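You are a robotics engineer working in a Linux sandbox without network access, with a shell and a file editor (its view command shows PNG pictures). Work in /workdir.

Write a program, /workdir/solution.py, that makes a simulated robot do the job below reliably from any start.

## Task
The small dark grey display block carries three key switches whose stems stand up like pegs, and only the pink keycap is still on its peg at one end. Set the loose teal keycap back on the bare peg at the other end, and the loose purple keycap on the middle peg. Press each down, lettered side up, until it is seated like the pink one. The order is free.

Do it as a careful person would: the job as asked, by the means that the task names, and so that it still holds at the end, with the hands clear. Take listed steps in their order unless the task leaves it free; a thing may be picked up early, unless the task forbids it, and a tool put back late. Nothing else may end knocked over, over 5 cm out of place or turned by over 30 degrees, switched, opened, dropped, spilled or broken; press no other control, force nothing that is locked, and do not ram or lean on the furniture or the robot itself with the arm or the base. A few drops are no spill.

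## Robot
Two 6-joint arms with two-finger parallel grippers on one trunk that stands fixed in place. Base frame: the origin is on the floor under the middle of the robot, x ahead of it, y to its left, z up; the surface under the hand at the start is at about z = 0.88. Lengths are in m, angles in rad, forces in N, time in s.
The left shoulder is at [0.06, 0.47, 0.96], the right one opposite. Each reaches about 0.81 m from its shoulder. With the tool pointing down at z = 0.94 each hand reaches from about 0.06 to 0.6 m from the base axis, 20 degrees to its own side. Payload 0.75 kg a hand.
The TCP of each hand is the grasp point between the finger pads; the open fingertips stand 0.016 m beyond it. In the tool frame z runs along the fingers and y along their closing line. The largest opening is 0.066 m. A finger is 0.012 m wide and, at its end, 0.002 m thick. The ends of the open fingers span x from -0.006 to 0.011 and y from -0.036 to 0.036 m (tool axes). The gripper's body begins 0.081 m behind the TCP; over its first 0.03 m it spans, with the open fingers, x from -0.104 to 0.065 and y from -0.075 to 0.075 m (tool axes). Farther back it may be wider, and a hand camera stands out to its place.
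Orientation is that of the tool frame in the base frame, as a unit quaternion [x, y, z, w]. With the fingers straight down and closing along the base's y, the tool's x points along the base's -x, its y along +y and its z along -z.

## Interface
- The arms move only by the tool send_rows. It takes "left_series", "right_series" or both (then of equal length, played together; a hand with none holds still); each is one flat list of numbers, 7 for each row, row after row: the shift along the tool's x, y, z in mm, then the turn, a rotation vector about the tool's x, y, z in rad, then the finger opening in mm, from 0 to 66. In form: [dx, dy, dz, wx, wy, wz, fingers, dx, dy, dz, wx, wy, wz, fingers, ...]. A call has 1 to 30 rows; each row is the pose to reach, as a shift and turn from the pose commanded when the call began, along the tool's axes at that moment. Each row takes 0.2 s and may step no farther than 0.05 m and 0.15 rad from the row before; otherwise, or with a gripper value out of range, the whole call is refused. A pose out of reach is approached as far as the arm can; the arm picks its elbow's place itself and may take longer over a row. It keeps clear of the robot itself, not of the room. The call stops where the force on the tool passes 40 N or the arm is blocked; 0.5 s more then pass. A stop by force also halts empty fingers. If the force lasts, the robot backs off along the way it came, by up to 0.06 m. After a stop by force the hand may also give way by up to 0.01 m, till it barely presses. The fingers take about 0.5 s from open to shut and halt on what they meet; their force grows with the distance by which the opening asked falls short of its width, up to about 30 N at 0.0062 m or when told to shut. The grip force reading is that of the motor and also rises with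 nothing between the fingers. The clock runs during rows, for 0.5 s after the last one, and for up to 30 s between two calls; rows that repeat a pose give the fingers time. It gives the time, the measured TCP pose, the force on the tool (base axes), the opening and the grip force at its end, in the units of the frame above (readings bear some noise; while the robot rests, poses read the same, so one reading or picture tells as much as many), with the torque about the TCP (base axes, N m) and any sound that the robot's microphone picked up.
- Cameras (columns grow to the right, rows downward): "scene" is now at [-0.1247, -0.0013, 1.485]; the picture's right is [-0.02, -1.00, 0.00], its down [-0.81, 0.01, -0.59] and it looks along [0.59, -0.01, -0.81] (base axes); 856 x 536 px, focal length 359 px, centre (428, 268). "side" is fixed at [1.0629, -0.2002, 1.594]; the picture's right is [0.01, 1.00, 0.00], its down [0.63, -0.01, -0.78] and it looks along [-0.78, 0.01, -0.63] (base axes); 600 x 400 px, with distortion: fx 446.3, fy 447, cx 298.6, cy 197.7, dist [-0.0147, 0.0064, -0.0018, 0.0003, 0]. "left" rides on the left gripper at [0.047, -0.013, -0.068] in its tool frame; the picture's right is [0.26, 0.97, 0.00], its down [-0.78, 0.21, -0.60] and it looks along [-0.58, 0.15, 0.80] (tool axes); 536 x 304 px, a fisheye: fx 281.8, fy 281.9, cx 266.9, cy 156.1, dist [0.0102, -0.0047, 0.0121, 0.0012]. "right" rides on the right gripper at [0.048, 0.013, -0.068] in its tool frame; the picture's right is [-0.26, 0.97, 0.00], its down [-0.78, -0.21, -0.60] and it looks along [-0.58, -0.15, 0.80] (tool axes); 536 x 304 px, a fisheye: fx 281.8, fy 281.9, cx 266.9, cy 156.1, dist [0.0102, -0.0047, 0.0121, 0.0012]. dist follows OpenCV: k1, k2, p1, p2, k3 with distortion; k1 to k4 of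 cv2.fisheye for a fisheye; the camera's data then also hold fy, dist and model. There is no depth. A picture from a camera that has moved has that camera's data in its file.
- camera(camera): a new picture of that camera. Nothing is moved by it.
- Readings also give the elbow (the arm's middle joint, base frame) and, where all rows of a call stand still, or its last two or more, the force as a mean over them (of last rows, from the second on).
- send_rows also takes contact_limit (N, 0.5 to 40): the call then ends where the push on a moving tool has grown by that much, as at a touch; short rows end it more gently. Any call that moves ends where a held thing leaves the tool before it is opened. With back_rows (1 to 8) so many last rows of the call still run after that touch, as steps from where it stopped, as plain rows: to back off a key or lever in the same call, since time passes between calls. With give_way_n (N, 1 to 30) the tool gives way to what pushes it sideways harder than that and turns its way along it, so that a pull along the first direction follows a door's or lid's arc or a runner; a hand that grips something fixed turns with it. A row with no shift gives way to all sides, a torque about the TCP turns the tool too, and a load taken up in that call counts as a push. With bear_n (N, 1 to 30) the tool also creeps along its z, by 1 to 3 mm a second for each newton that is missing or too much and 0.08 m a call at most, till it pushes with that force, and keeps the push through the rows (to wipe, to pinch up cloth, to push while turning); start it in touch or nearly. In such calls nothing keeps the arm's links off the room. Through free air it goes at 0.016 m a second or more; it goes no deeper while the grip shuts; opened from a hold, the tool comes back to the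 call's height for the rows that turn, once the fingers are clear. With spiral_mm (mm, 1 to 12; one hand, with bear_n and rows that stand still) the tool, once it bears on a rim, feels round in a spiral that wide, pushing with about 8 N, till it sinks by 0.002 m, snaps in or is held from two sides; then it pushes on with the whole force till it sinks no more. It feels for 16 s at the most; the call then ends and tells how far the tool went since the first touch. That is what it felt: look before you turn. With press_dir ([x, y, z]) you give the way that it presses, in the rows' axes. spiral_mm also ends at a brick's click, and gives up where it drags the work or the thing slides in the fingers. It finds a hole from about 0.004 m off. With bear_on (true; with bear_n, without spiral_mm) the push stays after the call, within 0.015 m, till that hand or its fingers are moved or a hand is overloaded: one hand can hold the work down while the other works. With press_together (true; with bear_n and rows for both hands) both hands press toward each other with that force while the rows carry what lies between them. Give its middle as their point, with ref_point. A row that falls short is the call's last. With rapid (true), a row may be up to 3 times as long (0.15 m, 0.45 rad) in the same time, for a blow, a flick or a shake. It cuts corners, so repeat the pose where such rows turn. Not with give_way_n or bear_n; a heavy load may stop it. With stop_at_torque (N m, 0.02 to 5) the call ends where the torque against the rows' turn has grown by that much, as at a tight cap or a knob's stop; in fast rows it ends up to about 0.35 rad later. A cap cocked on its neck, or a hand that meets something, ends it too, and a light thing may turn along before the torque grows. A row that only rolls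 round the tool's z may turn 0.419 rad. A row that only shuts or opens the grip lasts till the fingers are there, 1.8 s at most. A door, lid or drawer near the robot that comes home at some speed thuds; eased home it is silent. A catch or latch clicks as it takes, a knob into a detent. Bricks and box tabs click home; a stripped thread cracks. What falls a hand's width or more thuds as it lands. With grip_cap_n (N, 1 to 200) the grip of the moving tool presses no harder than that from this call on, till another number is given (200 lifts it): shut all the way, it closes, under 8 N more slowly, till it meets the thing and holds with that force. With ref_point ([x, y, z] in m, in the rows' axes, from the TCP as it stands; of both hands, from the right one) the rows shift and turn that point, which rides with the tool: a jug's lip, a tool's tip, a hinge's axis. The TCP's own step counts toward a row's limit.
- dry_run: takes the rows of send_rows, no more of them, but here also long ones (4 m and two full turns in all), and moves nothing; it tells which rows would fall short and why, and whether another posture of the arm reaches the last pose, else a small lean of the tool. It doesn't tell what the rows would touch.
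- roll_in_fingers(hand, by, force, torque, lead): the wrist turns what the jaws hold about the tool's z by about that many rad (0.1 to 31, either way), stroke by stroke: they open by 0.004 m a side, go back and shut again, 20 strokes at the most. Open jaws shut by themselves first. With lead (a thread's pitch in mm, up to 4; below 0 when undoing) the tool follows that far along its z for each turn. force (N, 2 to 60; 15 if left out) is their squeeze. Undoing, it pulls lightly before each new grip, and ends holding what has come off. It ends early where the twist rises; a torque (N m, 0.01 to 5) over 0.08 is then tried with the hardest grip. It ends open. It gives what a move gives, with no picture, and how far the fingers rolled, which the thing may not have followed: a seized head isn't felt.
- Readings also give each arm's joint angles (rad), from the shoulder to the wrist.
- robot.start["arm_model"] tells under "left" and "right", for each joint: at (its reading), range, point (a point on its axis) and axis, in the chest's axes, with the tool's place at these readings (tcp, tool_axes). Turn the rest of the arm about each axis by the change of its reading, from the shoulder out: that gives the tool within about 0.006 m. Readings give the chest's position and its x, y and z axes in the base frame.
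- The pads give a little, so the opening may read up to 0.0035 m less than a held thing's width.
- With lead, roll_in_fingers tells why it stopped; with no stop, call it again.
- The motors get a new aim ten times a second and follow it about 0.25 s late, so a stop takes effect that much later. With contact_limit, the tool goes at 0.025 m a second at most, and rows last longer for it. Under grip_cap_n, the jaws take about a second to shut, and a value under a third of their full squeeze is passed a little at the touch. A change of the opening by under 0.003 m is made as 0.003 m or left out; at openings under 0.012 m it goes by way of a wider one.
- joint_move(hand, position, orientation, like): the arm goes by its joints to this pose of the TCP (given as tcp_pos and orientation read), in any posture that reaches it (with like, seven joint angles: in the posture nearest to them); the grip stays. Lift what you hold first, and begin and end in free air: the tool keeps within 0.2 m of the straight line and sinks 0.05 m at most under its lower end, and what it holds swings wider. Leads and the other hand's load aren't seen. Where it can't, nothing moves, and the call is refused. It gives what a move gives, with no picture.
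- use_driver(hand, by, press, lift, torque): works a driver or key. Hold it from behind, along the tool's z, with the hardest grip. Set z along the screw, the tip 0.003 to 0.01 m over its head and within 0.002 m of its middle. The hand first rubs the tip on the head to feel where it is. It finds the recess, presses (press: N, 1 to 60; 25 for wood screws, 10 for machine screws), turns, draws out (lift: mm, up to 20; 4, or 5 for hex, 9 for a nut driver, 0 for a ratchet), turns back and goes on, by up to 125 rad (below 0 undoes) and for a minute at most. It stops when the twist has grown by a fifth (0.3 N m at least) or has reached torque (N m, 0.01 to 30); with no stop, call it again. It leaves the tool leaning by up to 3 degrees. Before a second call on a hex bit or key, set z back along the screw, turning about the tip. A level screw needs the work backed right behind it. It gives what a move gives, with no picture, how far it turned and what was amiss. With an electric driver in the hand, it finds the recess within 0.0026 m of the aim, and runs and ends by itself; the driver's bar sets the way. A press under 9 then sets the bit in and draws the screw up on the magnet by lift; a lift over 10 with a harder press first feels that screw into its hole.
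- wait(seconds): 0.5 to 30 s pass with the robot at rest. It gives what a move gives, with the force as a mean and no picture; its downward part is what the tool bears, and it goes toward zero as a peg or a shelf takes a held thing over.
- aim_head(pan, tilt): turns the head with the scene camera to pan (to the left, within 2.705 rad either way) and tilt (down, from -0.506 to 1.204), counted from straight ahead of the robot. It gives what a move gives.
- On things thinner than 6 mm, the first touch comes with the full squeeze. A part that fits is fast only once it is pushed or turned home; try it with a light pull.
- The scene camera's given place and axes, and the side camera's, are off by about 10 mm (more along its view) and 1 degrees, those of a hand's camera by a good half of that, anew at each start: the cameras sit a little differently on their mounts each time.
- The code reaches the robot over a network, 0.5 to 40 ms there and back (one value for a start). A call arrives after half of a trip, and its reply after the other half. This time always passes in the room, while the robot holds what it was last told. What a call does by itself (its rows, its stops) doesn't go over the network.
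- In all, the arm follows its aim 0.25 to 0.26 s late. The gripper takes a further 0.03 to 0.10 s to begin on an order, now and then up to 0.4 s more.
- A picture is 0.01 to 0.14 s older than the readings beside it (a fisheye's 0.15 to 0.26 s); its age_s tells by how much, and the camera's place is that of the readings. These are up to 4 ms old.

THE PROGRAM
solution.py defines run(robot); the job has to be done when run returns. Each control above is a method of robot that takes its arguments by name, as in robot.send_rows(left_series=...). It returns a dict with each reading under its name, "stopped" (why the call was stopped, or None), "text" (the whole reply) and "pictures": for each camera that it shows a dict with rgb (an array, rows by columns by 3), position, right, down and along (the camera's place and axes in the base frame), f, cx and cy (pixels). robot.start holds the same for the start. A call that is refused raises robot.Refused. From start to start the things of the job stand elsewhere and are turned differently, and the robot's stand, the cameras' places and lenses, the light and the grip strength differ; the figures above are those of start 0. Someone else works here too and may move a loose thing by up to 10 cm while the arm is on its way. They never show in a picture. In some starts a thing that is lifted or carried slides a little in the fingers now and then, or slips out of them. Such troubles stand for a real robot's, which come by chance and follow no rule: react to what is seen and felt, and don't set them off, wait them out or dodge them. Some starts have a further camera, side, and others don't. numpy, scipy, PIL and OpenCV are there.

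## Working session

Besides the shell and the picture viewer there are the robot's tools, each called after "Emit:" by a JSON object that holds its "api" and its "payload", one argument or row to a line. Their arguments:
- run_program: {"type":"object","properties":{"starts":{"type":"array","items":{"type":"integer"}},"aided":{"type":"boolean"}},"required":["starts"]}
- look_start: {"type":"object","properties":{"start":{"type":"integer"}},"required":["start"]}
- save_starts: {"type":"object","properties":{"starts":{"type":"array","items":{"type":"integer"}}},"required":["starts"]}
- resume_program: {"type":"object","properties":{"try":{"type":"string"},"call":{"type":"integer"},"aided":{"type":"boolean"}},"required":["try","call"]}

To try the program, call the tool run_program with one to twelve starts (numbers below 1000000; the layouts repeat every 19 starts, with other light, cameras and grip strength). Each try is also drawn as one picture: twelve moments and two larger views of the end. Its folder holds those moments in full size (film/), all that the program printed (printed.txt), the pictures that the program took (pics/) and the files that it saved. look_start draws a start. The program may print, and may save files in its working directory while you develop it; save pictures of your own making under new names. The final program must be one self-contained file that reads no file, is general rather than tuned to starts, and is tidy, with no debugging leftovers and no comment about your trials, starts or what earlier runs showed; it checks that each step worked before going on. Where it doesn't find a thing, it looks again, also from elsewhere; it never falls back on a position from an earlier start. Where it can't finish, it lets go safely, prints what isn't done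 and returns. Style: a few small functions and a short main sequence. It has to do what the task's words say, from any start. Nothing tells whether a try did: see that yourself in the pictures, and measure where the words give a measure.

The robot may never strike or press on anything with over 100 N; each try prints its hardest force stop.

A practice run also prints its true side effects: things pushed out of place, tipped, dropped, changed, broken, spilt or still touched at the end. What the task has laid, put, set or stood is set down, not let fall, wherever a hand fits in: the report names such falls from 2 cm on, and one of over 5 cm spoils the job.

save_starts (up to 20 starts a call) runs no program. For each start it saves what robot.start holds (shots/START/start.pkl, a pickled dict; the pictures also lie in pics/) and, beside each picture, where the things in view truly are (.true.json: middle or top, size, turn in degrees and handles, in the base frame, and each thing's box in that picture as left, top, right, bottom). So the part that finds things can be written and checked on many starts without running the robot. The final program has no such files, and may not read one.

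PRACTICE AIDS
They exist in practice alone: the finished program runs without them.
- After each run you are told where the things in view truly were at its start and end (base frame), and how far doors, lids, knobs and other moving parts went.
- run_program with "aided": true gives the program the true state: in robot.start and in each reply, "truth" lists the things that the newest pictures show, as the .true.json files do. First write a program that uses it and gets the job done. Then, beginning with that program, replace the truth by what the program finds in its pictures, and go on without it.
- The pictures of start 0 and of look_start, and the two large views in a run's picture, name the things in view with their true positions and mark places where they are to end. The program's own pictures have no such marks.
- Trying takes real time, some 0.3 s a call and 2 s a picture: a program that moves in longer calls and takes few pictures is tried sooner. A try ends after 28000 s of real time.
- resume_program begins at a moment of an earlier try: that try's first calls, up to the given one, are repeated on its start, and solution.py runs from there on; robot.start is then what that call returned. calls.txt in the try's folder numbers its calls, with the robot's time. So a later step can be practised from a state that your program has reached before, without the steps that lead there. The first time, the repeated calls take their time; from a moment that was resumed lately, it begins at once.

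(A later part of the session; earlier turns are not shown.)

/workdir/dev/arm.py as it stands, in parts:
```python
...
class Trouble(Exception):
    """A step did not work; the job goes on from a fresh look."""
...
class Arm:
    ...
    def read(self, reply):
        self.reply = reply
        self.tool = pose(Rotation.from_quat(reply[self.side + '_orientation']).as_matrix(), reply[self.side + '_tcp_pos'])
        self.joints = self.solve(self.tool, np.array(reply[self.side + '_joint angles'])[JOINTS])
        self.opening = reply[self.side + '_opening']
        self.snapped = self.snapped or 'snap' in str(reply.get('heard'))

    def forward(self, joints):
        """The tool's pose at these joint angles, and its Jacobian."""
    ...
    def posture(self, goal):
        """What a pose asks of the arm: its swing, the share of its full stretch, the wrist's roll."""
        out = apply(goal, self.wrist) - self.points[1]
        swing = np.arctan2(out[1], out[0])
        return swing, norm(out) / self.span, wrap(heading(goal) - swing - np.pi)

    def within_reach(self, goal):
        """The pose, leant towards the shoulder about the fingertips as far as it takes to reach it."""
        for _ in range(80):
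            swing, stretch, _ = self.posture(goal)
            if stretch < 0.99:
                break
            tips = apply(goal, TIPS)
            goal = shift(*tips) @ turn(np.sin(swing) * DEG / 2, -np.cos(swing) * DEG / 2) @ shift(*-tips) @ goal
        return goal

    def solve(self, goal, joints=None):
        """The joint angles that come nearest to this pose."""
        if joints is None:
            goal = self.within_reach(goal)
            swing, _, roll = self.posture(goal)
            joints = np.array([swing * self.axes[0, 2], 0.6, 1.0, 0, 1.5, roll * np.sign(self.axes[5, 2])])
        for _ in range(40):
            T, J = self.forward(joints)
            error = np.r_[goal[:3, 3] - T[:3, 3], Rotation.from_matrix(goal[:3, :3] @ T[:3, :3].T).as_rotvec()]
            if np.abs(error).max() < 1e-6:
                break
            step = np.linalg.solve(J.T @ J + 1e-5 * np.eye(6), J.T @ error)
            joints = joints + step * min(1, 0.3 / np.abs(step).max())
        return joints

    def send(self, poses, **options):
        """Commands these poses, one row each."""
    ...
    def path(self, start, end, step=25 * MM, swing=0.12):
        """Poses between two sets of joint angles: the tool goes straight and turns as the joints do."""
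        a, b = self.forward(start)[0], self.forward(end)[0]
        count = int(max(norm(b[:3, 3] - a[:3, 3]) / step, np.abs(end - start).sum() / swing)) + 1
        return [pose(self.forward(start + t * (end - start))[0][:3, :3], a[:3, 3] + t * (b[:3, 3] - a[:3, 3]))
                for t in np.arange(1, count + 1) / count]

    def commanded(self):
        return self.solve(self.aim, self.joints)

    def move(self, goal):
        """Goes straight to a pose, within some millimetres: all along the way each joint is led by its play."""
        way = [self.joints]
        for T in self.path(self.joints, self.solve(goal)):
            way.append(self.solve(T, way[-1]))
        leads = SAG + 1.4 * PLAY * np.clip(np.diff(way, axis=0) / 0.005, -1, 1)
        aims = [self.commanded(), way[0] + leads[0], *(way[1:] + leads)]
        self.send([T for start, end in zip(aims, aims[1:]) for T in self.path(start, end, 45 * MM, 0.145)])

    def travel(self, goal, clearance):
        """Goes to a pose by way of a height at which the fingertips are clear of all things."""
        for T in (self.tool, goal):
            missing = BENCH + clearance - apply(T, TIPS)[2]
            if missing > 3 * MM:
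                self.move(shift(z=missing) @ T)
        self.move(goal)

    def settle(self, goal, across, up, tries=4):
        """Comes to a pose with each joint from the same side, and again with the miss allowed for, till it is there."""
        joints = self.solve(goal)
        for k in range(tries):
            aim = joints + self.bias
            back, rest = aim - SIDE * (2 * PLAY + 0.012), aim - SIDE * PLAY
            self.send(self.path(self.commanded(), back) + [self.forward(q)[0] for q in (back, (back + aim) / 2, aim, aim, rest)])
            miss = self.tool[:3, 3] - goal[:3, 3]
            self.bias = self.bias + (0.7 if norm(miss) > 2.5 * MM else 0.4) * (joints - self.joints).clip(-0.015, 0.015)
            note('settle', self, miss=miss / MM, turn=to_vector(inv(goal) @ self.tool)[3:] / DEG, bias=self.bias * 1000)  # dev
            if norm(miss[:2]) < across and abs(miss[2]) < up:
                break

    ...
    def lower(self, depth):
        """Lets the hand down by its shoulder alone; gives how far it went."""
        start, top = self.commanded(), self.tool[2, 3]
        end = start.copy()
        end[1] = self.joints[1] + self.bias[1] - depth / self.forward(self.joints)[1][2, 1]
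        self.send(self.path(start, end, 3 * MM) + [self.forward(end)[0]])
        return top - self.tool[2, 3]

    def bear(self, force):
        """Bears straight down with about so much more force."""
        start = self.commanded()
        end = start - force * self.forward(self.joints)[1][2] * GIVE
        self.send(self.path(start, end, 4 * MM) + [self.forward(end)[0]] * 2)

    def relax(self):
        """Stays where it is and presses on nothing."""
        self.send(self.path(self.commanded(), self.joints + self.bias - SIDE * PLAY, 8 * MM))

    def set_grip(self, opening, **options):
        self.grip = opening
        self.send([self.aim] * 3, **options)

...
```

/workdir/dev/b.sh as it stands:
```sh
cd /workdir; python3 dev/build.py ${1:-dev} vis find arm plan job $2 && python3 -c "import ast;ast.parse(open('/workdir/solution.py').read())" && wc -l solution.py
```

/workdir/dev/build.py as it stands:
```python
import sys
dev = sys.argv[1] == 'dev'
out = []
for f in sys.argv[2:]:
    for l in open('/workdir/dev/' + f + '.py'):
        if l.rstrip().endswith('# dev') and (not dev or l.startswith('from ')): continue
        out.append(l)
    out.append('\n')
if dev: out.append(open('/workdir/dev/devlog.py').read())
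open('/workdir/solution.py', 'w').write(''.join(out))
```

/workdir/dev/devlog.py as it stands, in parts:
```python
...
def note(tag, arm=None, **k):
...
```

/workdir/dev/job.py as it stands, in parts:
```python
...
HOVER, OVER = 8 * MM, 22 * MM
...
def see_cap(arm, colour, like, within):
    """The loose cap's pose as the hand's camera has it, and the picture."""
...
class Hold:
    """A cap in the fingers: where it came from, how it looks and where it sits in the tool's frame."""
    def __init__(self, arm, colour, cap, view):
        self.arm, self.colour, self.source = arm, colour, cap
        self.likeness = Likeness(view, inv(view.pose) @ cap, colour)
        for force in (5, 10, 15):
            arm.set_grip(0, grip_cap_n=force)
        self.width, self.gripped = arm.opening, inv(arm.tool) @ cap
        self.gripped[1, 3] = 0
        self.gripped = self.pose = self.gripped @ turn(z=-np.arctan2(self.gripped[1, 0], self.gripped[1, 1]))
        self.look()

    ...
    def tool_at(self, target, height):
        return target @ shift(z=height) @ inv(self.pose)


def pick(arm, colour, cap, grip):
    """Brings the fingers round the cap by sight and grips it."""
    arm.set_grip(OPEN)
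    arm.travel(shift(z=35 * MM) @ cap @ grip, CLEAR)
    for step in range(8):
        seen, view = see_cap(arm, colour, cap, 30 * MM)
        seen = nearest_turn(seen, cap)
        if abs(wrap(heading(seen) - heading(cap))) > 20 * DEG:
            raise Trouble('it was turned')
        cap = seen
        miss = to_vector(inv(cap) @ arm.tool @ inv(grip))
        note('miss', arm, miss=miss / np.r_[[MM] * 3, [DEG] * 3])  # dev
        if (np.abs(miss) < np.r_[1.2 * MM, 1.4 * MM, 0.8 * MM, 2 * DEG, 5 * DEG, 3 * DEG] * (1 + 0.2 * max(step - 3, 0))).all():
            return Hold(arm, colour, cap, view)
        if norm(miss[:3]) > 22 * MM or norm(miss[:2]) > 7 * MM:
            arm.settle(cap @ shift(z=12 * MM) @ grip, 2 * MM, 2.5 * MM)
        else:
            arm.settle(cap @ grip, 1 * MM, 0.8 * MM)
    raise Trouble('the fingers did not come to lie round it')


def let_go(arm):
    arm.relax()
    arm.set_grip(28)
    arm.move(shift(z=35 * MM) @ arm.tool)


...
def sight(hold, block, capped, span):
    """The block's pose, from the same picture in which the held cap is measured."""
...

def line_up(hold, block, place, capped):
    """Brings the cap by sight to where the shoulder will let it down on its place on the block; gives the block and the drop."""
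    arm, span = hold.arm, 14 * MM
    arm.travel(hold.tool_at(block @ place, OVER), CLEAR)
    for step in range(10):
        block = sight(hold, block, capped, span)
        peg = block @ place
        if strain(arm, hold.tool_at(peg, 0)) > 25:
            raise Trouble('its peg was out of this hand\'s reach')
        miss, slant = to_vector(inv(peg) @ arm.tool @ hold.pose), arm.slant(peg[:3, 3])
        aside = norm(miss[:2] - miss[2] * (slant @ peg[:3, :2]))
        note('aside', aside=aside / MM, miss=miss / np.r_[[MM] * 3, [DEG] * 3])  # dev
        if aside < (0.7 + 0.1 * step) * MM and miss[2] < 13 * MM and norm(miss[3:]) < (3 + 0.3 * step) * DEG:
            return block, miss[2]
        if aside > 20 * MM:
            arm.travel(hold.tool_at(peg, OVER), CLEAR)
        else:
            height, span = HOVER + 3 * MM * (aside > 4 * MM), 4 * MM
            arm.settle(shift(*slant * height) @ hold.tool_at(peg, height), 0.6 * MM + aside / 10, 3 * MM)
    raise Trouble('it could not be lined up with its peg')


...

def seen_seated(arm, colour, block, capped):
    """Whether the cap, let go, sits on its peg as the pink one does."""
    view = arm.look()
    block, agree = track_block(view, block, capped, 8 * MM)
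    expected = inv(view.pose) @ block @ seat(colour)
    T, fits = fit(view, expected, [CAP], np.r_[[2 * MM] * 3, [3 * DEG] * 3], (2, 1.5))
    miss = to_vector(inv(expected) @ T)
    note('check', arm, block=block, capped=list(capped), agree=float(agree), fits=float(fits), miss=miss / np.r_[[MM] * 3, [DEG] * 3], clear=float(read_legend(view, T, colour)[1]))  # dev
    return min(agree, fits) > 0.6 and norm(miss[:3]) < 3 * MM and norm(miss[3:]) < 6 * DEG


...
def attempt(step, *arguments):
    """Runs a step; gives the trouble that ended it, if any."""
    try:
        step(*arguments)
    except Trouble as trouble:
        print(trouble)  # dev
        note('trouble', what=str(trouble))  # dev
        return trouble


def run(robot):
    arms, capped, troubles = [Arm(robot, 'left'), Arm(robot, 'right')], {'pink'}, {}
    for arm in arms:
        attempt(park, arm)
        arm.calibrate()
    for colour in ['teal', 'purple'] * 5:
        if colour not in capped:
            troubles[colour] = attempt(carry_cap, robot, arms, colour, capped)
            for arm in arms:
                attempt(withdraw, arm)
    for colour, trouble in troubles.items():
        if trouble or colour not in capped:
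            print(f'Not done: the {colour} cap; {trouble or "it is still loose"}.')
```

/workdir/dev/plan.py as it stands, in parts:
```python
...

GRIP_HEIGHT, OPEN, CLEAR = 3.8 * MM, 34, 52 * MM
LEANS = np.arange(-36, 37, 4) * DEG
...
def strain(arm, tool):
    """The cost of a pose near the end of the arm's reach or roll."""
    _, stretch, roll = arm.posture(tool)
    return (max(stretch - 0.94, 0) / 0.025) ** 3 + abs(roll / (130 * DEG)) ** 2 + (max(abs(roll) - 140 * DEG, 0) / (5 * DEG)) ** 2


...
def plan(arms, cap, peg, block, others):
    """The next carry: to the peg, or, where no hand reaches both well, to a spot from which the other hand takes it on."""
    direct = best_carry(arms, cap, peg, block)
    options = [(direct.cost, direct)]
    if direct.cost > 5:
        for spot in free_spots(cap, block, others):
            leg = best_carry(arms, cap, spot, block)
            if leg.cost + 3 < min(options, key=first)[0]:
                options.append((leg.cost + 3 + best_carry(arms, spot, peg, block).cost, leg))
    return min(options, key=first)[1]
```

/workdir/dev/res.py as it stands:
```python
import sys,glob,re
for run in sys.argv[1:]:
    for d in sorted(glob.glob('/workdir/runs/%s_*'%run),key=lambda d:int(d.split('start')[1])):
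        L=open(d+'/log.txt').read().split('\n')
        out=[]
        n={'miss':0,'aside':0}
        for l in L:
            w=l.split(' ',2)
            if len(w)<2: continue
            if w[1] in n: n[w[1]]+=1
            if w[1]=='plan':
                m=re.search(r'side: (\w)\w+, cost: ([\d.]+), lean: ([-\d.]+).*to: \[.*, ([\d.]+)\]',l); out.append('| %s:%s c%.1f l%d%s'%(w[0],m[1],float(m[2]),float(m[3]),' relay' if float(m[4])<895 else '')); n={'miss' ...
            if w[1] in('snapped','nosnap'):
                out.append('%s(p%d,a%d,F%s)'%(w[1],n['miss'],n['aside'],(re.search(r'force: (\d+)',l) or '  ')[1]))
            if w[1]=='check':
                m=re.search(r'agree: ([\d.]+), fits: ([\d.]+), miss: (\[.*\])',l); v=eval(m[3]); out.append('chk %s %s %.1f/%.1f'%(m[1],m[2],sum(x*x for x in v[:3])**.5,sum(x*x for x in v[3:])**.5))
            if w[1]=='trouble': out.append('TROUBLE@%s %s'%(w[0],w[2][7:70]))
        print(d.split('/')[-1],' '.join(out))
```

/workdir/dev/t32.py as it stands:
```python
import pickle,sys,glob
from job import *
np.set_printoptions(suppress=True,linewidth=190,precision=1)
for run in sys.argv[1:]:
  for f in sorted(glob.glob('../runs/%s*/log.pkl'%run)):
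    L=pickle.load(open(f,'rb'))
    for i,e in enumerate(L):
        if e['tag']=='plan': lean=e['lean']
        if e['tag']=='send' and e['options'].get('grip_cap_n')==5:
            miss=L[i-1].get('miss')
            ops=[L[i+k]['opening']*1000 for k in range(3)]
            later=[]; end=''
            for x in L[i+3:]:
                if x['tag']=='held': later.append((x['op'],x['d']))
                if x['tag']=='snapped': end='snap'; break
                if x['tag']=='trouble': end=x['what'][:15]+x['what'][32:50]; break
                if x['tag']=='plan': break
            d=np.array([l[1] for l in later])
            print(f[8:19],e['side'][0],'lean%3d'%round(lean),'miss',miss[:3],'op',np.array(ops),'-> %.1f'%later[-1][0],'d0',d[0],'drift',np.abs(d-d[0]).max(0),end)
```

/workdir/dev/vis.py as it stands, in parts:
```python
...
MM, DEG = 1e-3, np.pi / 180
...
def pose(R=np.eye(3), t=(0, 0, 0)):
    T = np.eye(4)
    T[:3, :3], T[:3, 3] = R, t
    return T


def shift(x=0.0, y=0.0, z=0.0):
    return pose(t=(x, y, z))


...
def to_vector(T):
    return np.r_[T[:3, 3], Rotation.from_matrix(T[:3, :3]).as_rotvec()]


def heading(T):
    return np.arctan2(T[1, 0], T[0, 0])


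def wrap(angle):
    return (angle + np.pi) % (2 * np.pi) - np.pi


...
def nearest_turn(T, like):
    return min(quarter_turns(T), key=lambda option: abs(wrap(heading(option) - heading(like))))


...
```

View /tmp/m.png

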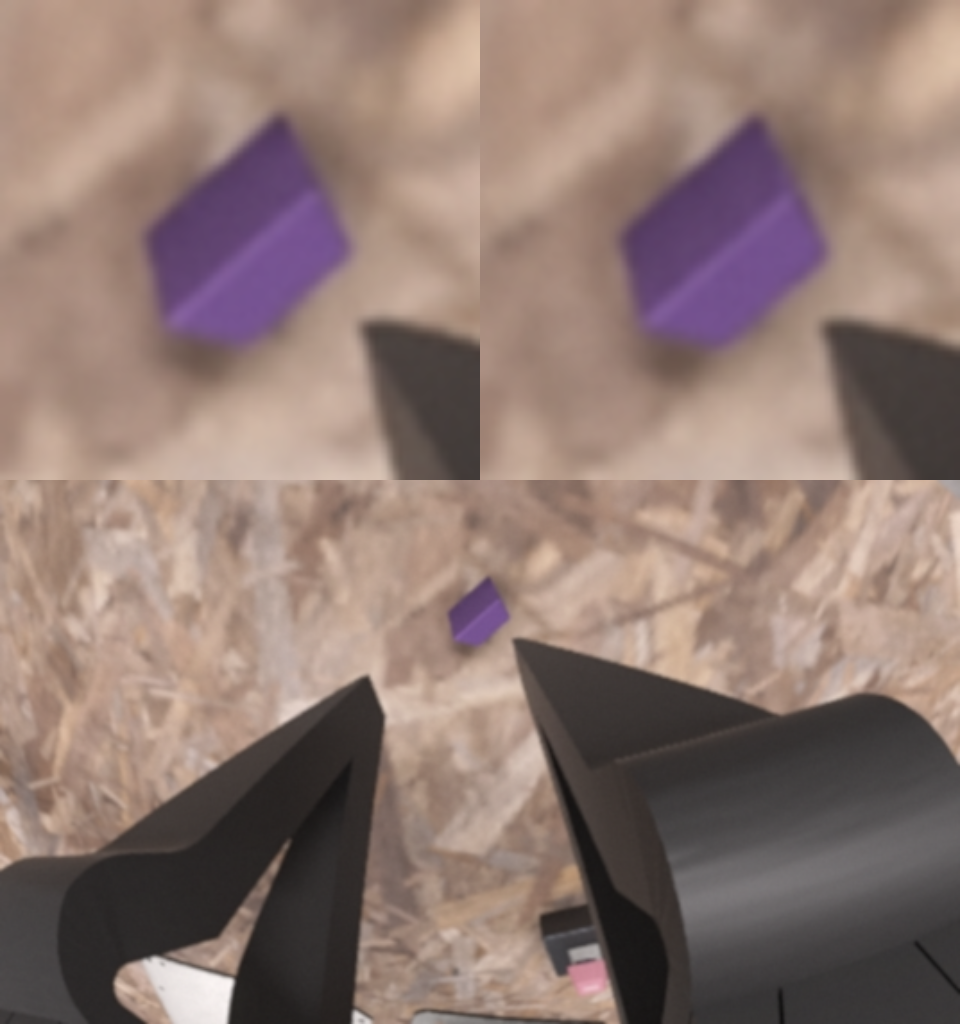

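```bash
cd /workdir/dev; grep "cap {\|survey\|trouble" ../runs/022_start10/log.txt | sed -n '1,40p' | grep -A2 trouble | cut -c1-150; python3 - <<'E'
s=open('arm.py').read()
s=s.replace('''    def within_reach(self, goal):
        """The pose, leant towards the shoulder about the fingertips as far as it takes to reach it."""
        for _ in range(80):
            swing, stretch, _ = self.posture(goal)
            if stretch < 0.99:
''','''    def within_reach(self, goal, most):
        """The pose, leant towards the shoulder about the fingertips till it takes no more than this stretch."""
        for _ in range(70):
            swing, stretch, _ = self.posture(goal)
            if stretch < most:
''')
s=s.replace("goal = self.within_reach(goal)","goal = self.within_reach(goal, 0.99)")
s=s.replace("self.path(self.joints, self.solve(goal)):","self.path(self.joints, self.solve(self.within_reach(goal, 0.94))):")
s=s.replace("(0.7 if norm(miss) > 2.5 * MM else 0.4)","(0.6 if norm(miss) > 4 * MM else 0.3)")
s=s.replace('''    def bear(self''','''    def sink(self, depth):
        """Lets the hand down by just so much, in nudges of the shoulder."""
        aim, height, rate = self.commanded(), self.tool[2, 3] - depth, -self.forward(self.joints)[1][2, 1]
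        aim[1] = self.joints[1] + self.bias[1] - 0.004
        for _ in range(8):
            if self.tool[2, 3] < height + 0.5 * MM:
                break
            aim[1] += max(0.5 * (self.tool[2, 3] - height), 0.7 * MM) / rate
            self.send(self.path(self.commanded(), aim, 4 * MM))
        note('sunk', miss=(self.tool[2, 3] - height) / MM)  # dev

    def bear(self''')
open('arm.py','w').write(s)
s=open('plan.py').read()
s=s.replace("3.8 * MM, 34, 52 * MM","2.8 * MM, 34, 52 * MM")
s=s.replace("(max(stretch - 0.94, 0) / 0.025) ** 3","(max(stretch - 0.915, 0) / 0.027) ** 3")
s=s.replace("if direct.cost > 5:","if direct.cost > 7:").replace("leg.cost + 3","leg.cost + 5")
open('plan.py','w').write(s)
s=open('job.py').read()
s=s.replace('''        for force in (5, 10, 15):
            arm.set_grip(0, grip_cap_n=force)
''','''        for force in (3, 5):
            arm.set_grip(0, grip_cap_n=force)
''')
i,j=s.index("def pick("),s.index("def let_go")
s=s[:i]+'''def line_up(arm, place, held, across, angle):
    """Gives the drop once the shoulder will let a pose of the hand down on this place; till then it moves the hand nearer."""
    miss, slant = to_vector(inv(place) @ arm.tool @ held), arm.slant(place[:3, 3])
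    aside = norm(miss[:2] - miss[2] * (slant @ place[:3, :2]))
    note('aside', aside=aside / MM, miss=miss / np.r_[[MM] * 3, [DEG] * 3])  # dev
    if aside < across and -1.5 * MM < miss[2] < 13 * MM and norm(miss[3:]) < angle:
        return miss[2]
    if aside > 20 * MM:
        arm.travel(place @ shift(z=OVER) @ inv(held), CLEAR)
    else:
        height = HOVER + 4 * MM * (aside > 4 * MM or miss[2] > 25 * MM)
        arm.settle(shift(*slant * height) @ place @ shift(z=height) @ inv(held), 0.85 * across + aside / 10, 3 * MM)


def pick(arm, colour, cap, grip):
    """Brings the fingers round the cap by sight and grips it."""
    arm.set_grip(OPEN)
    arm.travel(shift(z=35 * MM) @ cap @ grip, CLEAR)
    for step in range(10):
        seen, view = see_cap(arm, colour, cap, 30 * MM)
        seen = nearest_turn(seen, cap)
        if abs(wrap(heading(seen) - heading(cap))) > 20 * DEG:
            raise Trouble('it was turned')
        cap = seen
        drop = line_up(arm, cap, inv(grip), (1.6 + 0.15 * step) * MM, (3 + 0.3 * step) * DEG)
        if drop is not None:
            if drop < (0.8 + 0.05 * step) * MM:
                return Hold(arm, colour, cap, view)
            arm.sink(drop)
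    raise Trouble('the fingers did not come to lie round it')


'''+s[j:]
i,j=s.index("def line_up(hold"),s.index("def seen_seated")
s=s[:i]+'''def hover(hold, block, place, capped):
    """Brings the cap by sight over its place on the block; gives the block's pose and the drop."""
    arm = hold.arm
    arm.travel(hold.tool_at(block @ place, OVER), CLEAR)
    for step in range(10):
        block = sight(hold, block, capped, 14 * MM if step < 2 else 4 * MM)
        if strain(arm, hold.tool_at(block @ place, 0)) > 25:
            raise Trouble('its peg was out of this hand\\'s reach')
        drop = line_up(arm, block @ place, hold.pose, (0.7 + 0.1 * step) * MM, (3 + 0.3 * step) * DEG)
        if drop is not None:
            return block, drop
    raise Trouble('it could not be lined up with its peg')


def press_on(hold, block, place, capped):
    """Presses the cap on its peg, harder by steps, till it snaps home; gives the block's pose."""
    arm = hold.arm
    for _ in range(4):
        block, drop = hover(hold, block, place, capped)
        arm.lower(drop + 1 * MM)
        arm.set_grip(0, grip_cap_n=15)
        for force in (10, 5, 4):
            arm.bear(force)
            if arm.snapped:
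                note('snapped', force=force, miss=to_vector(inv(sight(hold, block, capped, 4 * MM) @ place) @ arm.tool @ hold.pose) / np.r_[[MM] * 3, [DEG] * 3])  # dev
                return block
        note('nosnap', miss=to_vector(inv(sight(hold, block, capped, 4 * MM) @ place) @ arm.tool @ hold.pose) / np.r_[[MM] * 3, [DEG] * 3])  # dev
        arm.relax()
    raise Trouble('it did not snap on')


'''+s[j:]
s=s.replace("['teal', 'purple'] * 5","['teal', 'purple'] * 10")
s=s.replace("        print(trouble)  # dev\n","")
open('job.py','w').write(s)
E
sed -i "s/n={'miss':0,'aside':0}/n={'cap':0,'sight':0}/g; s/n\['miss'\],n\['aside'\]/n['cap'],n['sight']/" res.py; cat t14.py; python3 t14.py
```

```text
53 trouble {what: stopped in row 5 (left hand): the held thing left the tool; the commanded pose is now the measured one}
57 survey {block: [0.26, 0.09, 0.88, 0.0, 0.0, -1.36], caps: {teal: [0.381, 0.143], purple: [0.379, -0.006]}}
61 cap {agree: 0.94, clear: 0.85, v: [378.36, -25.56, 880.75, -0.6, 0.22, -4.19]}
--
169 trouble {what: stopped in row 4 (left hand): the held thing left the tool; the commanded pose is now the measured one}
173 survey {block: [0.26, 0.09, 0.88, 0.0, 0.0, -1.36], caps: {teal: [0.38, 0.142]}}
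176 cap {agree: 0.95, clear: 0.74, v: [383.76, 124.44, 878.59, -2.29, -1.19, 146.59]}
--
209 trouble {what: stopped in row 4 (left hand): the held thing left the tool; the commanded pose is now the measured one}
213 survey {block: [0.26, 0.09, 0.88, 0.0, 0.0, -1.36], caps: {teal: [0.381, 0.142]}}
216 cap {agree: 0.97, clear: 0.77, v: [384.43, 124.9, 878.52, -2.46, -0.88, 146.46]}
--
259 trouble {what: stopped in row 27 (left hand): the held thing left the tool; the commanded pose is now the measured one}
263 survey {block: [0.26, 0.09, 0.88, 0.0, 0.0, -1.36], caps: {teal: [0.29, 0.106]}}
266 cap {agree: 0.85, clear: 0.76, v: [288.02, 88.15, 877.82, -0.16, -0.31, 34.58]}
from load import *
from plan import *
import json,glob,time
for s in (0,4,13,15):
    st=pickle.load(open('/workdir/shots/%d/start.pkl'%s,'rb'))
    class R: start=st
    arms=[Arm(R,'left'),Arm(R,'right')]
    th=[t for f in glob.glob('/workdir/shots/%d/pics/*.true.json'%s) for t in json.load(open(f))['things']]
    b=[t for t in th if 'display' in t['name']][0]
    P=lambda t:shift(*t['centre'][:2],BENCH)@turn(z=t['yaw']*DEG)
    caps=sorted([t for t in th if t['name']=='keycap' and t['centre'][2]<.886 and abs(t['centre'][1])<.3],key=lambda t:t['centre'][1])
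    B=P(b); out='%2d blk %s %4d'%(s,b['centre'][:2],b['yaw'])
    for c,T in (('teal',P(caps[-1])@turn(z=np.pi/2)),('purple',P(caps[0])@turn(z=np.pi/2))):
        out+=' | '
        for k in range(3):
            t=time.time(); p=plan(arms,T,B@seat(c),B,[]); t=time.time()-t
            lean=np.arcsin(p.grip[0,2])/DEG; ps=[p.arm.posture(x@p.grip) for x in (p.source,p.target)]
            out+=' %s c%.1f lean%.0f s%.3f/%.3f r%.0f/%.0f'%(p.arm.side[0],p.cost,lean,ps[0][1],ps[1][1],ps[0][2]/DEG,ps[1][2]/DEG)
            if p.target[2,3]>.89: out+=' along' if abs(np.cos(heading(p.target)-heading(B)))>.5 else ' across'; break
            out+=' [direct %.1f] ->%s (%.0fs)'%(best_carry(arms,T,B@seat(c),B).cost,np.round(p.target[:2,3],3),t); T=p.target@inv(p.source)@T
    print(out)
 0 blk [0.481, 0.041]  -86 |  l c3.2 lean16 s0.747/0.935 r39/51 across |  l c9.1 lean24 s0.935/0.930 r-42/-46 along
 4 blk [0.478, 0.11]   67 |  l c2.0 lean8 s0.830/0.932 r-139/22 across |  r c1.2 lean8 s0.852/0.934 r-53/36 [direct 28.7] ->[0.38 0.  ] (6s) l c1.1 lean8 s0.934/0.914 r-36/19 across
13 blk [0.462, 0.068]  -58 |  l c0.6 lean0 s0.809/0.929 r43/76 across |  r c0.9 lean8 s0.852/0.928 r-53/-11 [direct 8.3] ->[0.38 0.  ] (6s) l c2.2 lean12 s0.905/0.917 r12/-14 along
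15 blk [0.438, 0.04]  176 |  l c6.3 lean20 s0.789/0.949 r53/-52 across |  r c0.3 lean4 s0.804/0.911 r43/-9 [direct 10.0] ->[ 0.38 -0.03] (4s) l c2.8 lean16 s0.923/0.925 r14/-49 across
```

```bash
cd /workdir/dev; sh b.sh dev
```

```text
1056 solution.py
```

Emit:
{"api": "run_program", "payload": {
  "starts": [10,13,3,17]
}}

```text
start 10: the program ran to its end; ended at 155 s after 112 calls; force stops 0; side effects: none; picture: runs/023_start10/film.png
truly, at the start (base frame, m): keycap display block middle [0.256, 0.084, 0.893], turned -79.0 degrees; keycap middle [0.262, 0.053, 0.911], turned -79.0 degrees; keycap middle [0.38, -0.02, 0.884], turned -90.0 degrees; keycap middle [0.4, 0.2, 0.884], turned -90.0 degrees; red test key middle [0.55, -0.336, 0.915], slid to -0.0 (shut 0.0, open 0.004); divider strip middle [0.65, 0.243, 0.881], turned -91.0 degrees; yellow test key middle [0.55, -0.36, 0.915], slid to -0.0 (shut 0.0, open 0.004)
truly, at the end (base frame, m): keycap display block middle [0.256, 0.083, 0.893], turned -78.0 degrees; yellow test key middle [0.55, -0.36, 0.915], slid to -0.0 (shut 0.0, open 0.004); green test key middle [0.55, -0.384, 0.915], slid to -0.0 (shut 0.0, open 0.004); red test key middle [0.55, -0.336, 0.915], slid to -0.0 (shut 0.0, open 0.004); blue test key middle [0.55, -0.408, 0.915], slid to -0.0 (shut 0.0, open 0.004); keycap middle [0.25, 0.115, 0.911], turned -78.0 degrees; key tester middle [0.58, -0.38, 0.894], turned -90.0 degrees; key tester switch middle [0.598, -0.424, 0.908], turned to 9.0 degrees (shut 9.0, open -9.0); keycap middle [0.256, 0.083, 0.911], turned -79.0 degrees; keycap middle [0.263, 0.052, 0.911], turned -78.0 degrees; switch tray middle [0.565, -0.55, 0.889], turned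 -88.0 degrees; five-light frame plate middle [0.664, 0.44, 0.882], turned -91.0 degrees; divider strip middle [0.65, 0.243, 0.881], turned -91.0 degrees; aluminium offcut middle [0.502, 0.665, 0.881], turned -26.0 degrees; keycap tray middle [0.685, -0.56, 0.889], turned -93.0 degrees
truly, parts that move: red test key slides from 0 (shut) to 4 (open) mm: -0 at the start, -0 to -0 on the way, -0 at the end; yellow test key slides from 0 (shut) to 4 (open) mm: -0 at the start, -0 to -0 on the way, -0 at the end; green test key slides from 0 (shut) to 4 (open) mm: -0 at the start, -0 to -0 on the way, -0 at the end; blue test key slides from 0 (shut) to 4 (open) mm: -0 at the start, -0 to -0 on the way, -0 at the end; key tester switch turns from 9 (shut) to -9 (open) degrees: 9 at the start, 9 to 9 on the way, 9 at the end

start 13: the program ran to its end; ended at 156 s after 104 calls; force stops 0; side effects: none; picture: runs/023_start13/film.png
truly, at the start (base frame, m): keycap display block middle [0.462, 0.068, 0.893], turned -58.0 degrees; keycap middle [0.4, 0.15, 0.884], turned -90.0 degrees; keycap middle [0.38, -0.07, 0.884], turned -90.0 degrees; keycap middle [0.479, 0.041, 0.911], turned -58.0 degrees; divider strip middle [0.65, 0.193, 0.881], turned -91.0 degrees; red test key middle [0.55, -0.386, 0.915], slid to -0.0 (shut 0.0, open 0.004); number-pad switch plate middle [0.7, 0.044, 0.881], turned -89.0 degrees; five-light frame plate middle [0.664, 0.39, 0.882], turned -91.0 degrees; yellow test key middle [0.55, -0.41, 0.915], slid to -0.0 (shut 0.0, open 0.004)
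truly, at the end (base frame, m): keycap display block middle [0.462, 0.067, 0.893], turned -58.0 degrees; red test key middle [0.55, -0.386, 0.915], slid to -0.0 (shut 0.0, open 0.004); yellow test key middle [0.55, -0.41, 0.915], slid to -0.0 (shut 0.0, open 0.004); green test key middle [0.55, -0.434, 0.915], slid to -0.0 (shut 0.0, open 0.004); blue test key middle [0.55, -0.458, 0.915], slid to -0.0 (shut 0.0, open 0.004); key tester middle [0.58, -0.43, 0.894], turned -90.0 degrees; key tester switch middle [0.598, -0.474, 0.908], turned to 9.0 degrees (shut 9.0, open -9.0); keycap middle [0.445, 0.095, 0.911], turned -58.0 degrees; red-stem key switch middle [0.547, -0.565, 0.892], turned -66.0 degrees; aluminium offcut middle [0.502, 0.615, 0.881], turned -26.0 degrees; keycap middle [0.462, 0.067, 0.911], turned -60.0 degrees; red-stem key switch middle [0.584, -0.562, 0.892], turned -91.0 degrees; five-light frame plate middle [0.664, 0.39, 0.882], turned -91.0 degrees; switch tray middle [0.565, -0.6, 0.889], turned -88.0 degrees; brown-stem key switch middle [0.584, -0.6, 0.892], turned -66.0 degrees; keycap middle [0.479, 0.04, 0.911], turned -58.0 degrees
truly, parts that move: red test key slides from 0 (shut) to 4 (open) mm: -0 at the start, -0 to -0 on the way, -0 at the end; yellow test key slides from 0 (shut) to 4 (open) mm: -0 at the start, -0 to -0 on the way, -0 at the end; green test key slides from 0 (shut) to 4 (open) mm: -0 at the start, -0 to -0 on the way, -0 at the end; blue test key slides from 0 (shut) to 4 (open) mm: -0 at the start, -0 to -0 on the way, -0 at the end; key tester switch turns from 9 (shut) to -9 (open) degrees: 9 at the start, 9 to 9 on the way, 9 at the end

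start 3: the program ran to its end; ended at 330 s after 216 calls; force stops 0; side effects: cap holder/cap tipped; picture: runs/023_start3/film.png
truly, at the start (base frame, m): keycap display block middle [0.312, -0.003, 0.893], turned -163.0 degrees; keycap middle [0.281, -0.013, 0.911], turned -163.0 degrees; keycap middle [0.4, 0.15, 0.884], turned -90.0 degrees; keycap middle [0.38, -0.07, 0.884], turned -90.0 degrees; divider strip middle [0.65, 0.193, 0.881], turned -91.0 degrees; red test key middle [0.55, -0.386, 0.915], slid to -0.0 (shut 0.0, open 0.004); number-pad switch plate middle [0.7, 0.044, 0.881], turned -89.0 degrees; yellow test key middle [0.55, -0.41, 0.915], slid to -0.0 (shut 0.0, open 0.004); five-light frame plate middle [0.664, 0.391, 0.882], turned -91.0 degrees
truly, at the end (base frame, m): keycap display block middle [0.312, -0.003, 0.893], turned -163.0 degrees; red test key middle [0.55, -0.386, 0.915], slid to -0.0 (shut 0.0, open 0.004); yellow test key middle [0.55, -0.41, 0.915], slid to -0.0 (shut 0.0, open 0.004); green test key middle [0.55, -0.434, 0.915], slid to -0.0 (shut 0.0, open 0.004); blue test key middle [0.55, -0.458, 0.915], slid to -0.0 (shut 0.0, open 0.004); key tester middle [0.58, -0.43, 0.894], turned -90.0 degrees; keycap middle [0.382, 0.098, 0.884], turned -99.0 degrees; key tester switch middle [0.598, -0.474, 0.908], turned to 9.0 degrees (shut 9.0, open -9.0); red-stem key switch middle [0.547, -0.565, 0.892], turned -66.0 degrees; aluminium offcut middle [0.502, 0.615, 0.881], turned -26.0 degrees; brown-stem key switch middle [0.547, -0.597, 0.892], turned -96.0 degrees; red-stem key switch middle [0.585, -0.562, 0.892], turned -91.0 degrees; five-light frame plate middle [0.664, 0.391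, 0.882], turned -91.0 degrees; switch tray middle [0.565, -0.6, 0.889], turned -88.0 degrees; keycap middle [0.281, -0.013, 0.911], turned -163.0 degrees; brown-stem key switch middle [0.584, -0.6, 0.892], turned -66.0 degrees
truly, parts that move: red test key slides from 0 (shut) to 4 (open) mm: -0 at the start, -0 to -0 on the way, -0 at the end; yellow test key slides from 0 (shut) to 4 (open) mm: -0 at the start, -0 to -0 on the way, -0 at the end; green test key slides from 0 (shut) to 4 (open) mm: -0 at the start, -0 to -0 on the way, -0 at the end; blue test key slides from 0 (shut) to 4 (open) mm: -0 at the start, -0 to -0 on the way, -0 at the end; key tester switch turns from 9 (shut) to -9 (open) degrees: 9 at the start, 9 to 9 on the way, 9 at the end
Not done: the teal cap; it was not seen lying lettered side up.

start 17: the program ran to its end; ended at 172 s after 118 calls; force stops 0; side effects: none; picture: runs/023_start17/film.png
truly, at the start (base frame, m): keycap display block middle [0.353, 0.072, 0.893], turned -88.0 degrees; keycap middle [0.354, 0.04, 0.911], turned -88.0 degrees; keycap middle [0.4, 0.2, 0.884], turned -90.0 degrees; keycap middle [0.38, -0.02, 0.884], turned -90.0 degrees; divider strip middle [0.65, 0.243, 0.881], turned -91.0 degrees; five-light frame plate middle [0.664, 0.44, 0.882], turned -91.0 degrees; number-pad switch plate middle [0.7, 0.094, 0.881], turned -89.0 degrees; red test key middle [0.55, -0.336, 0.915], slid to -0.0 (shut 0.0, open 0.004); yellow test key middle [0.55, -0.36, 0.915], slid to -0.0 (shut 0.0, open 0.004)
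truly, at the end (base frame, m): keycap display block middle [0.353, 0.072, 0.893], turned -87.0 degrees; yellow test key middle [0.55, -0.36, 0.915], slid to -0.0 (shut 0.0, open 0.004); red test key middle [0.55, -0.336, 0.915], slid to -0.0 (shut 0.0, open 0.004); green test key middle [0.55, -0.384, 0.915], slid to -0.0 (shut 0.0, open 0.004); blue test key middle [0.55, -0.408, 0.915], slid to -0.0 (shut 0.0, open 0.004); keycap middle [0.351, 0.104, 0.911], turned -88.0 degrees; key tester middle [0.58, -0.38, 0.894], turned -90.0 degrees; key tester switch middle [0.598, -0.424, 0.908], turned to 9.0 degrees (shut 9.0, open -9.0); red-stem key switch middle [0.547, -0.515, 0.892], turned -66.0 degrees; keycap middle [0.353, 0.072, 0.911], turned -87.0 degrees; brown-stem key switch middle [0.547, -0.548, 0.892], turned -96.0 degrees; red-stem key switch middle [0.585, -0.512, 0.892], turned -91.0 degrees; switch tray middle [0.565, -0.55, 0.889], turned -88.0 degrees; keycap middle [0.354, 0.04, 0.911], turned -87.0 degrees; brown-stem key switch middle [0.584, -0.55, 0.892], turned -66.0 degrees; five-light frame plate middle [0.664, 0.44, 0.882], turned -91.0 degrees
truly, parts that move: red test key slides from 0 (shut) to 4 (open) mm: -0 at the start, -0 to -0 on the way, -0 at the end; yellow test key slides from 0 (shut) to 4 (open) mm: -0 at the start, -0 to -0 on the way, -0 at the end; blue test key slides from 0 (shut) to 4 (open) mm: -0 at the start, -0 to -0 on the way, -0 at the end; green test key slides from 0 (shut) to 4 (open) mm: -0 at the start, -0 to -0 on the way, -0 at the end; key tester switch turns from 9 (shut) to -9 (open) degrees: 9 at the start, 9 to 9 on the way, 9 at the end
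```

```bash
cd /workdir/dev; python3 res.py 023; python3 - <<'E'
import re
s=open('t32.py').read()
s=s.replace("grip_cap_n')==5","grip_cap_n')==3").replace("for k in range(3)]","for k in range(2)]").replace("L[i+3:]","L[i+2:]")
open('t32.py','w').write(s)
E
python3 t32.py 023; grep -h sunk ../runs/023*/log.txt | awk '{printf "%s ",$4}'
```

```text
023_start3 | 10:l c0.3 l4 TROUBLE@63 stopped in row 8 (left hand): the held thing left the tool; the | 71:r c0.9 l0 TROUBLE@100 stopped in row 4 (right hand): the held thing left the tool; th TROUBLE@109 it was not seen lying lettered side up} | 117:r c0.9 l0 snapped(p6,a4,F10) chk 0.92 0.96 0.5/0.4 TROUBLE@201 it was not seen lying lettered side up} TROUBLE@209 it was not seen lying lettered side up} TROUBLE@217 it was not seen lying lettered side up} TROUBLE@225 it was not seen lying lettered side up} TROUBLE@233 it was not seen lying lettered side up} TROUBLE@241 it was not seen lying lettered side up} TROUBLE@249 it was not seen lying lettered side up} TROUBLE@257 it was not seen lying lettered side up}
023_start10 | 11:l c0.4 l0 snapped(p5,a4,F10) chk 0.82 0.9 1.8/4.1 | 90:r c3.2 l12 snapped(p4,a3,F10) chk 0.82 0.95 0.5/0.5
023_start13 | 10:l c0.8 l4 snapped(p3,a4,F10) chk 0.96 0.95 0.7/0.4 | 74:l c6.8 l24 snapped(p3,a4,F10) chk 0.89 0.79 1.3/2.9
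023_start17 | 11:l c0.2 l0 snapped(p4,a4,F10) chk 0.88 0.92 1.3/0.8 | 84:l c2.6 l12 snapped(p4,a3,F10) chk 0.87 0.93 0.7/0.9
023_start10 l lean  0 miss [-0.1  0.1  0.1] op [16.2 16. ] -> 14.1 d0 [ 0.1  0.   0.  -1.4  0.2 -0.3] drift [0.1 0.  3.2 1.7 1.8 0.9] snap
023_start10 r lean 12 miss [-0.2  0.4  0.6] op [16.2 16. ] -> 15.5 d0 [ 0.5 -0.   0.   0.4  1.1  0. ] drift [0.8 0.  0.8 0.6 0.5 0.6] snap
023_start13 l lean  4 miss [ 1.   0.3 -0. ] op [16.3 15.8] -> 15.4 d0 [ 0.4  0.   0.   0.7  0.4 -1.1] drift [0.1 0.1 0.6 2.8 3.5 1.1] snap
023_start13 l lean 24 miss [-0.8  1.2 -1.2] op [16.6 16.3] -> 15.6 d0 [ 0.4 -0.  -0.   0.3  0.4 -0.2] drift [0.9 0.1 1.  6.5 2.4 0.9] snap
023_start17 l lean  0 miss [-0.5  0.3  0.6] op [16. 16.] -> 15.3 d0 [ 0.1  0.1  0.  -3.9  1.  -0.4] drift [0.3 0.  1.1 1.2 2.7 1.2] snap
023_start17 l lean 12 miss [-0.3  0.6  0.4] op [16.7 16.7] -> 16.3 d0 [ 0.3  0.   0.  -1.6 -0.2 -0.1] drift [0.6 0.  0.6 0.7 1.3 0.5] snap
023_start3/ l lean  4 miss [ 0.2 -0.1 -1.1] op [17. 17.] -> 16.8 d0 [ 0.3  0.1  0.1  2.1  1.8 -0.7] drift [0.2 0.1 0.4 4.5 3.8 1.2] stopped in row e held thing left 
023_start3/ r lean  0 miss [1.1 1.3 0.1] op [16.3 16.3] -> 16.3 d0 [ 0.4 -0.   0.  -1.2  0.6  0.2] drift [0. 0. 0. 0. 0. 0.] stopped in row he held thing left
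023_start3/ r lean  0 miss [ 0.   1.  -1.3] op [16.8 16.8] -> 16.3 d0 [ 0.1 -0.  -0.   1.   0.3 -0.1] drift [0.2 0.  0.8 0.9 1.6 0.5] snap
-1.14} 0.11} 0.4} 0.02} -1.26} 0.38} 0.74} -1.43} -0.78} -0.09} -1.79} -1.1} 
```

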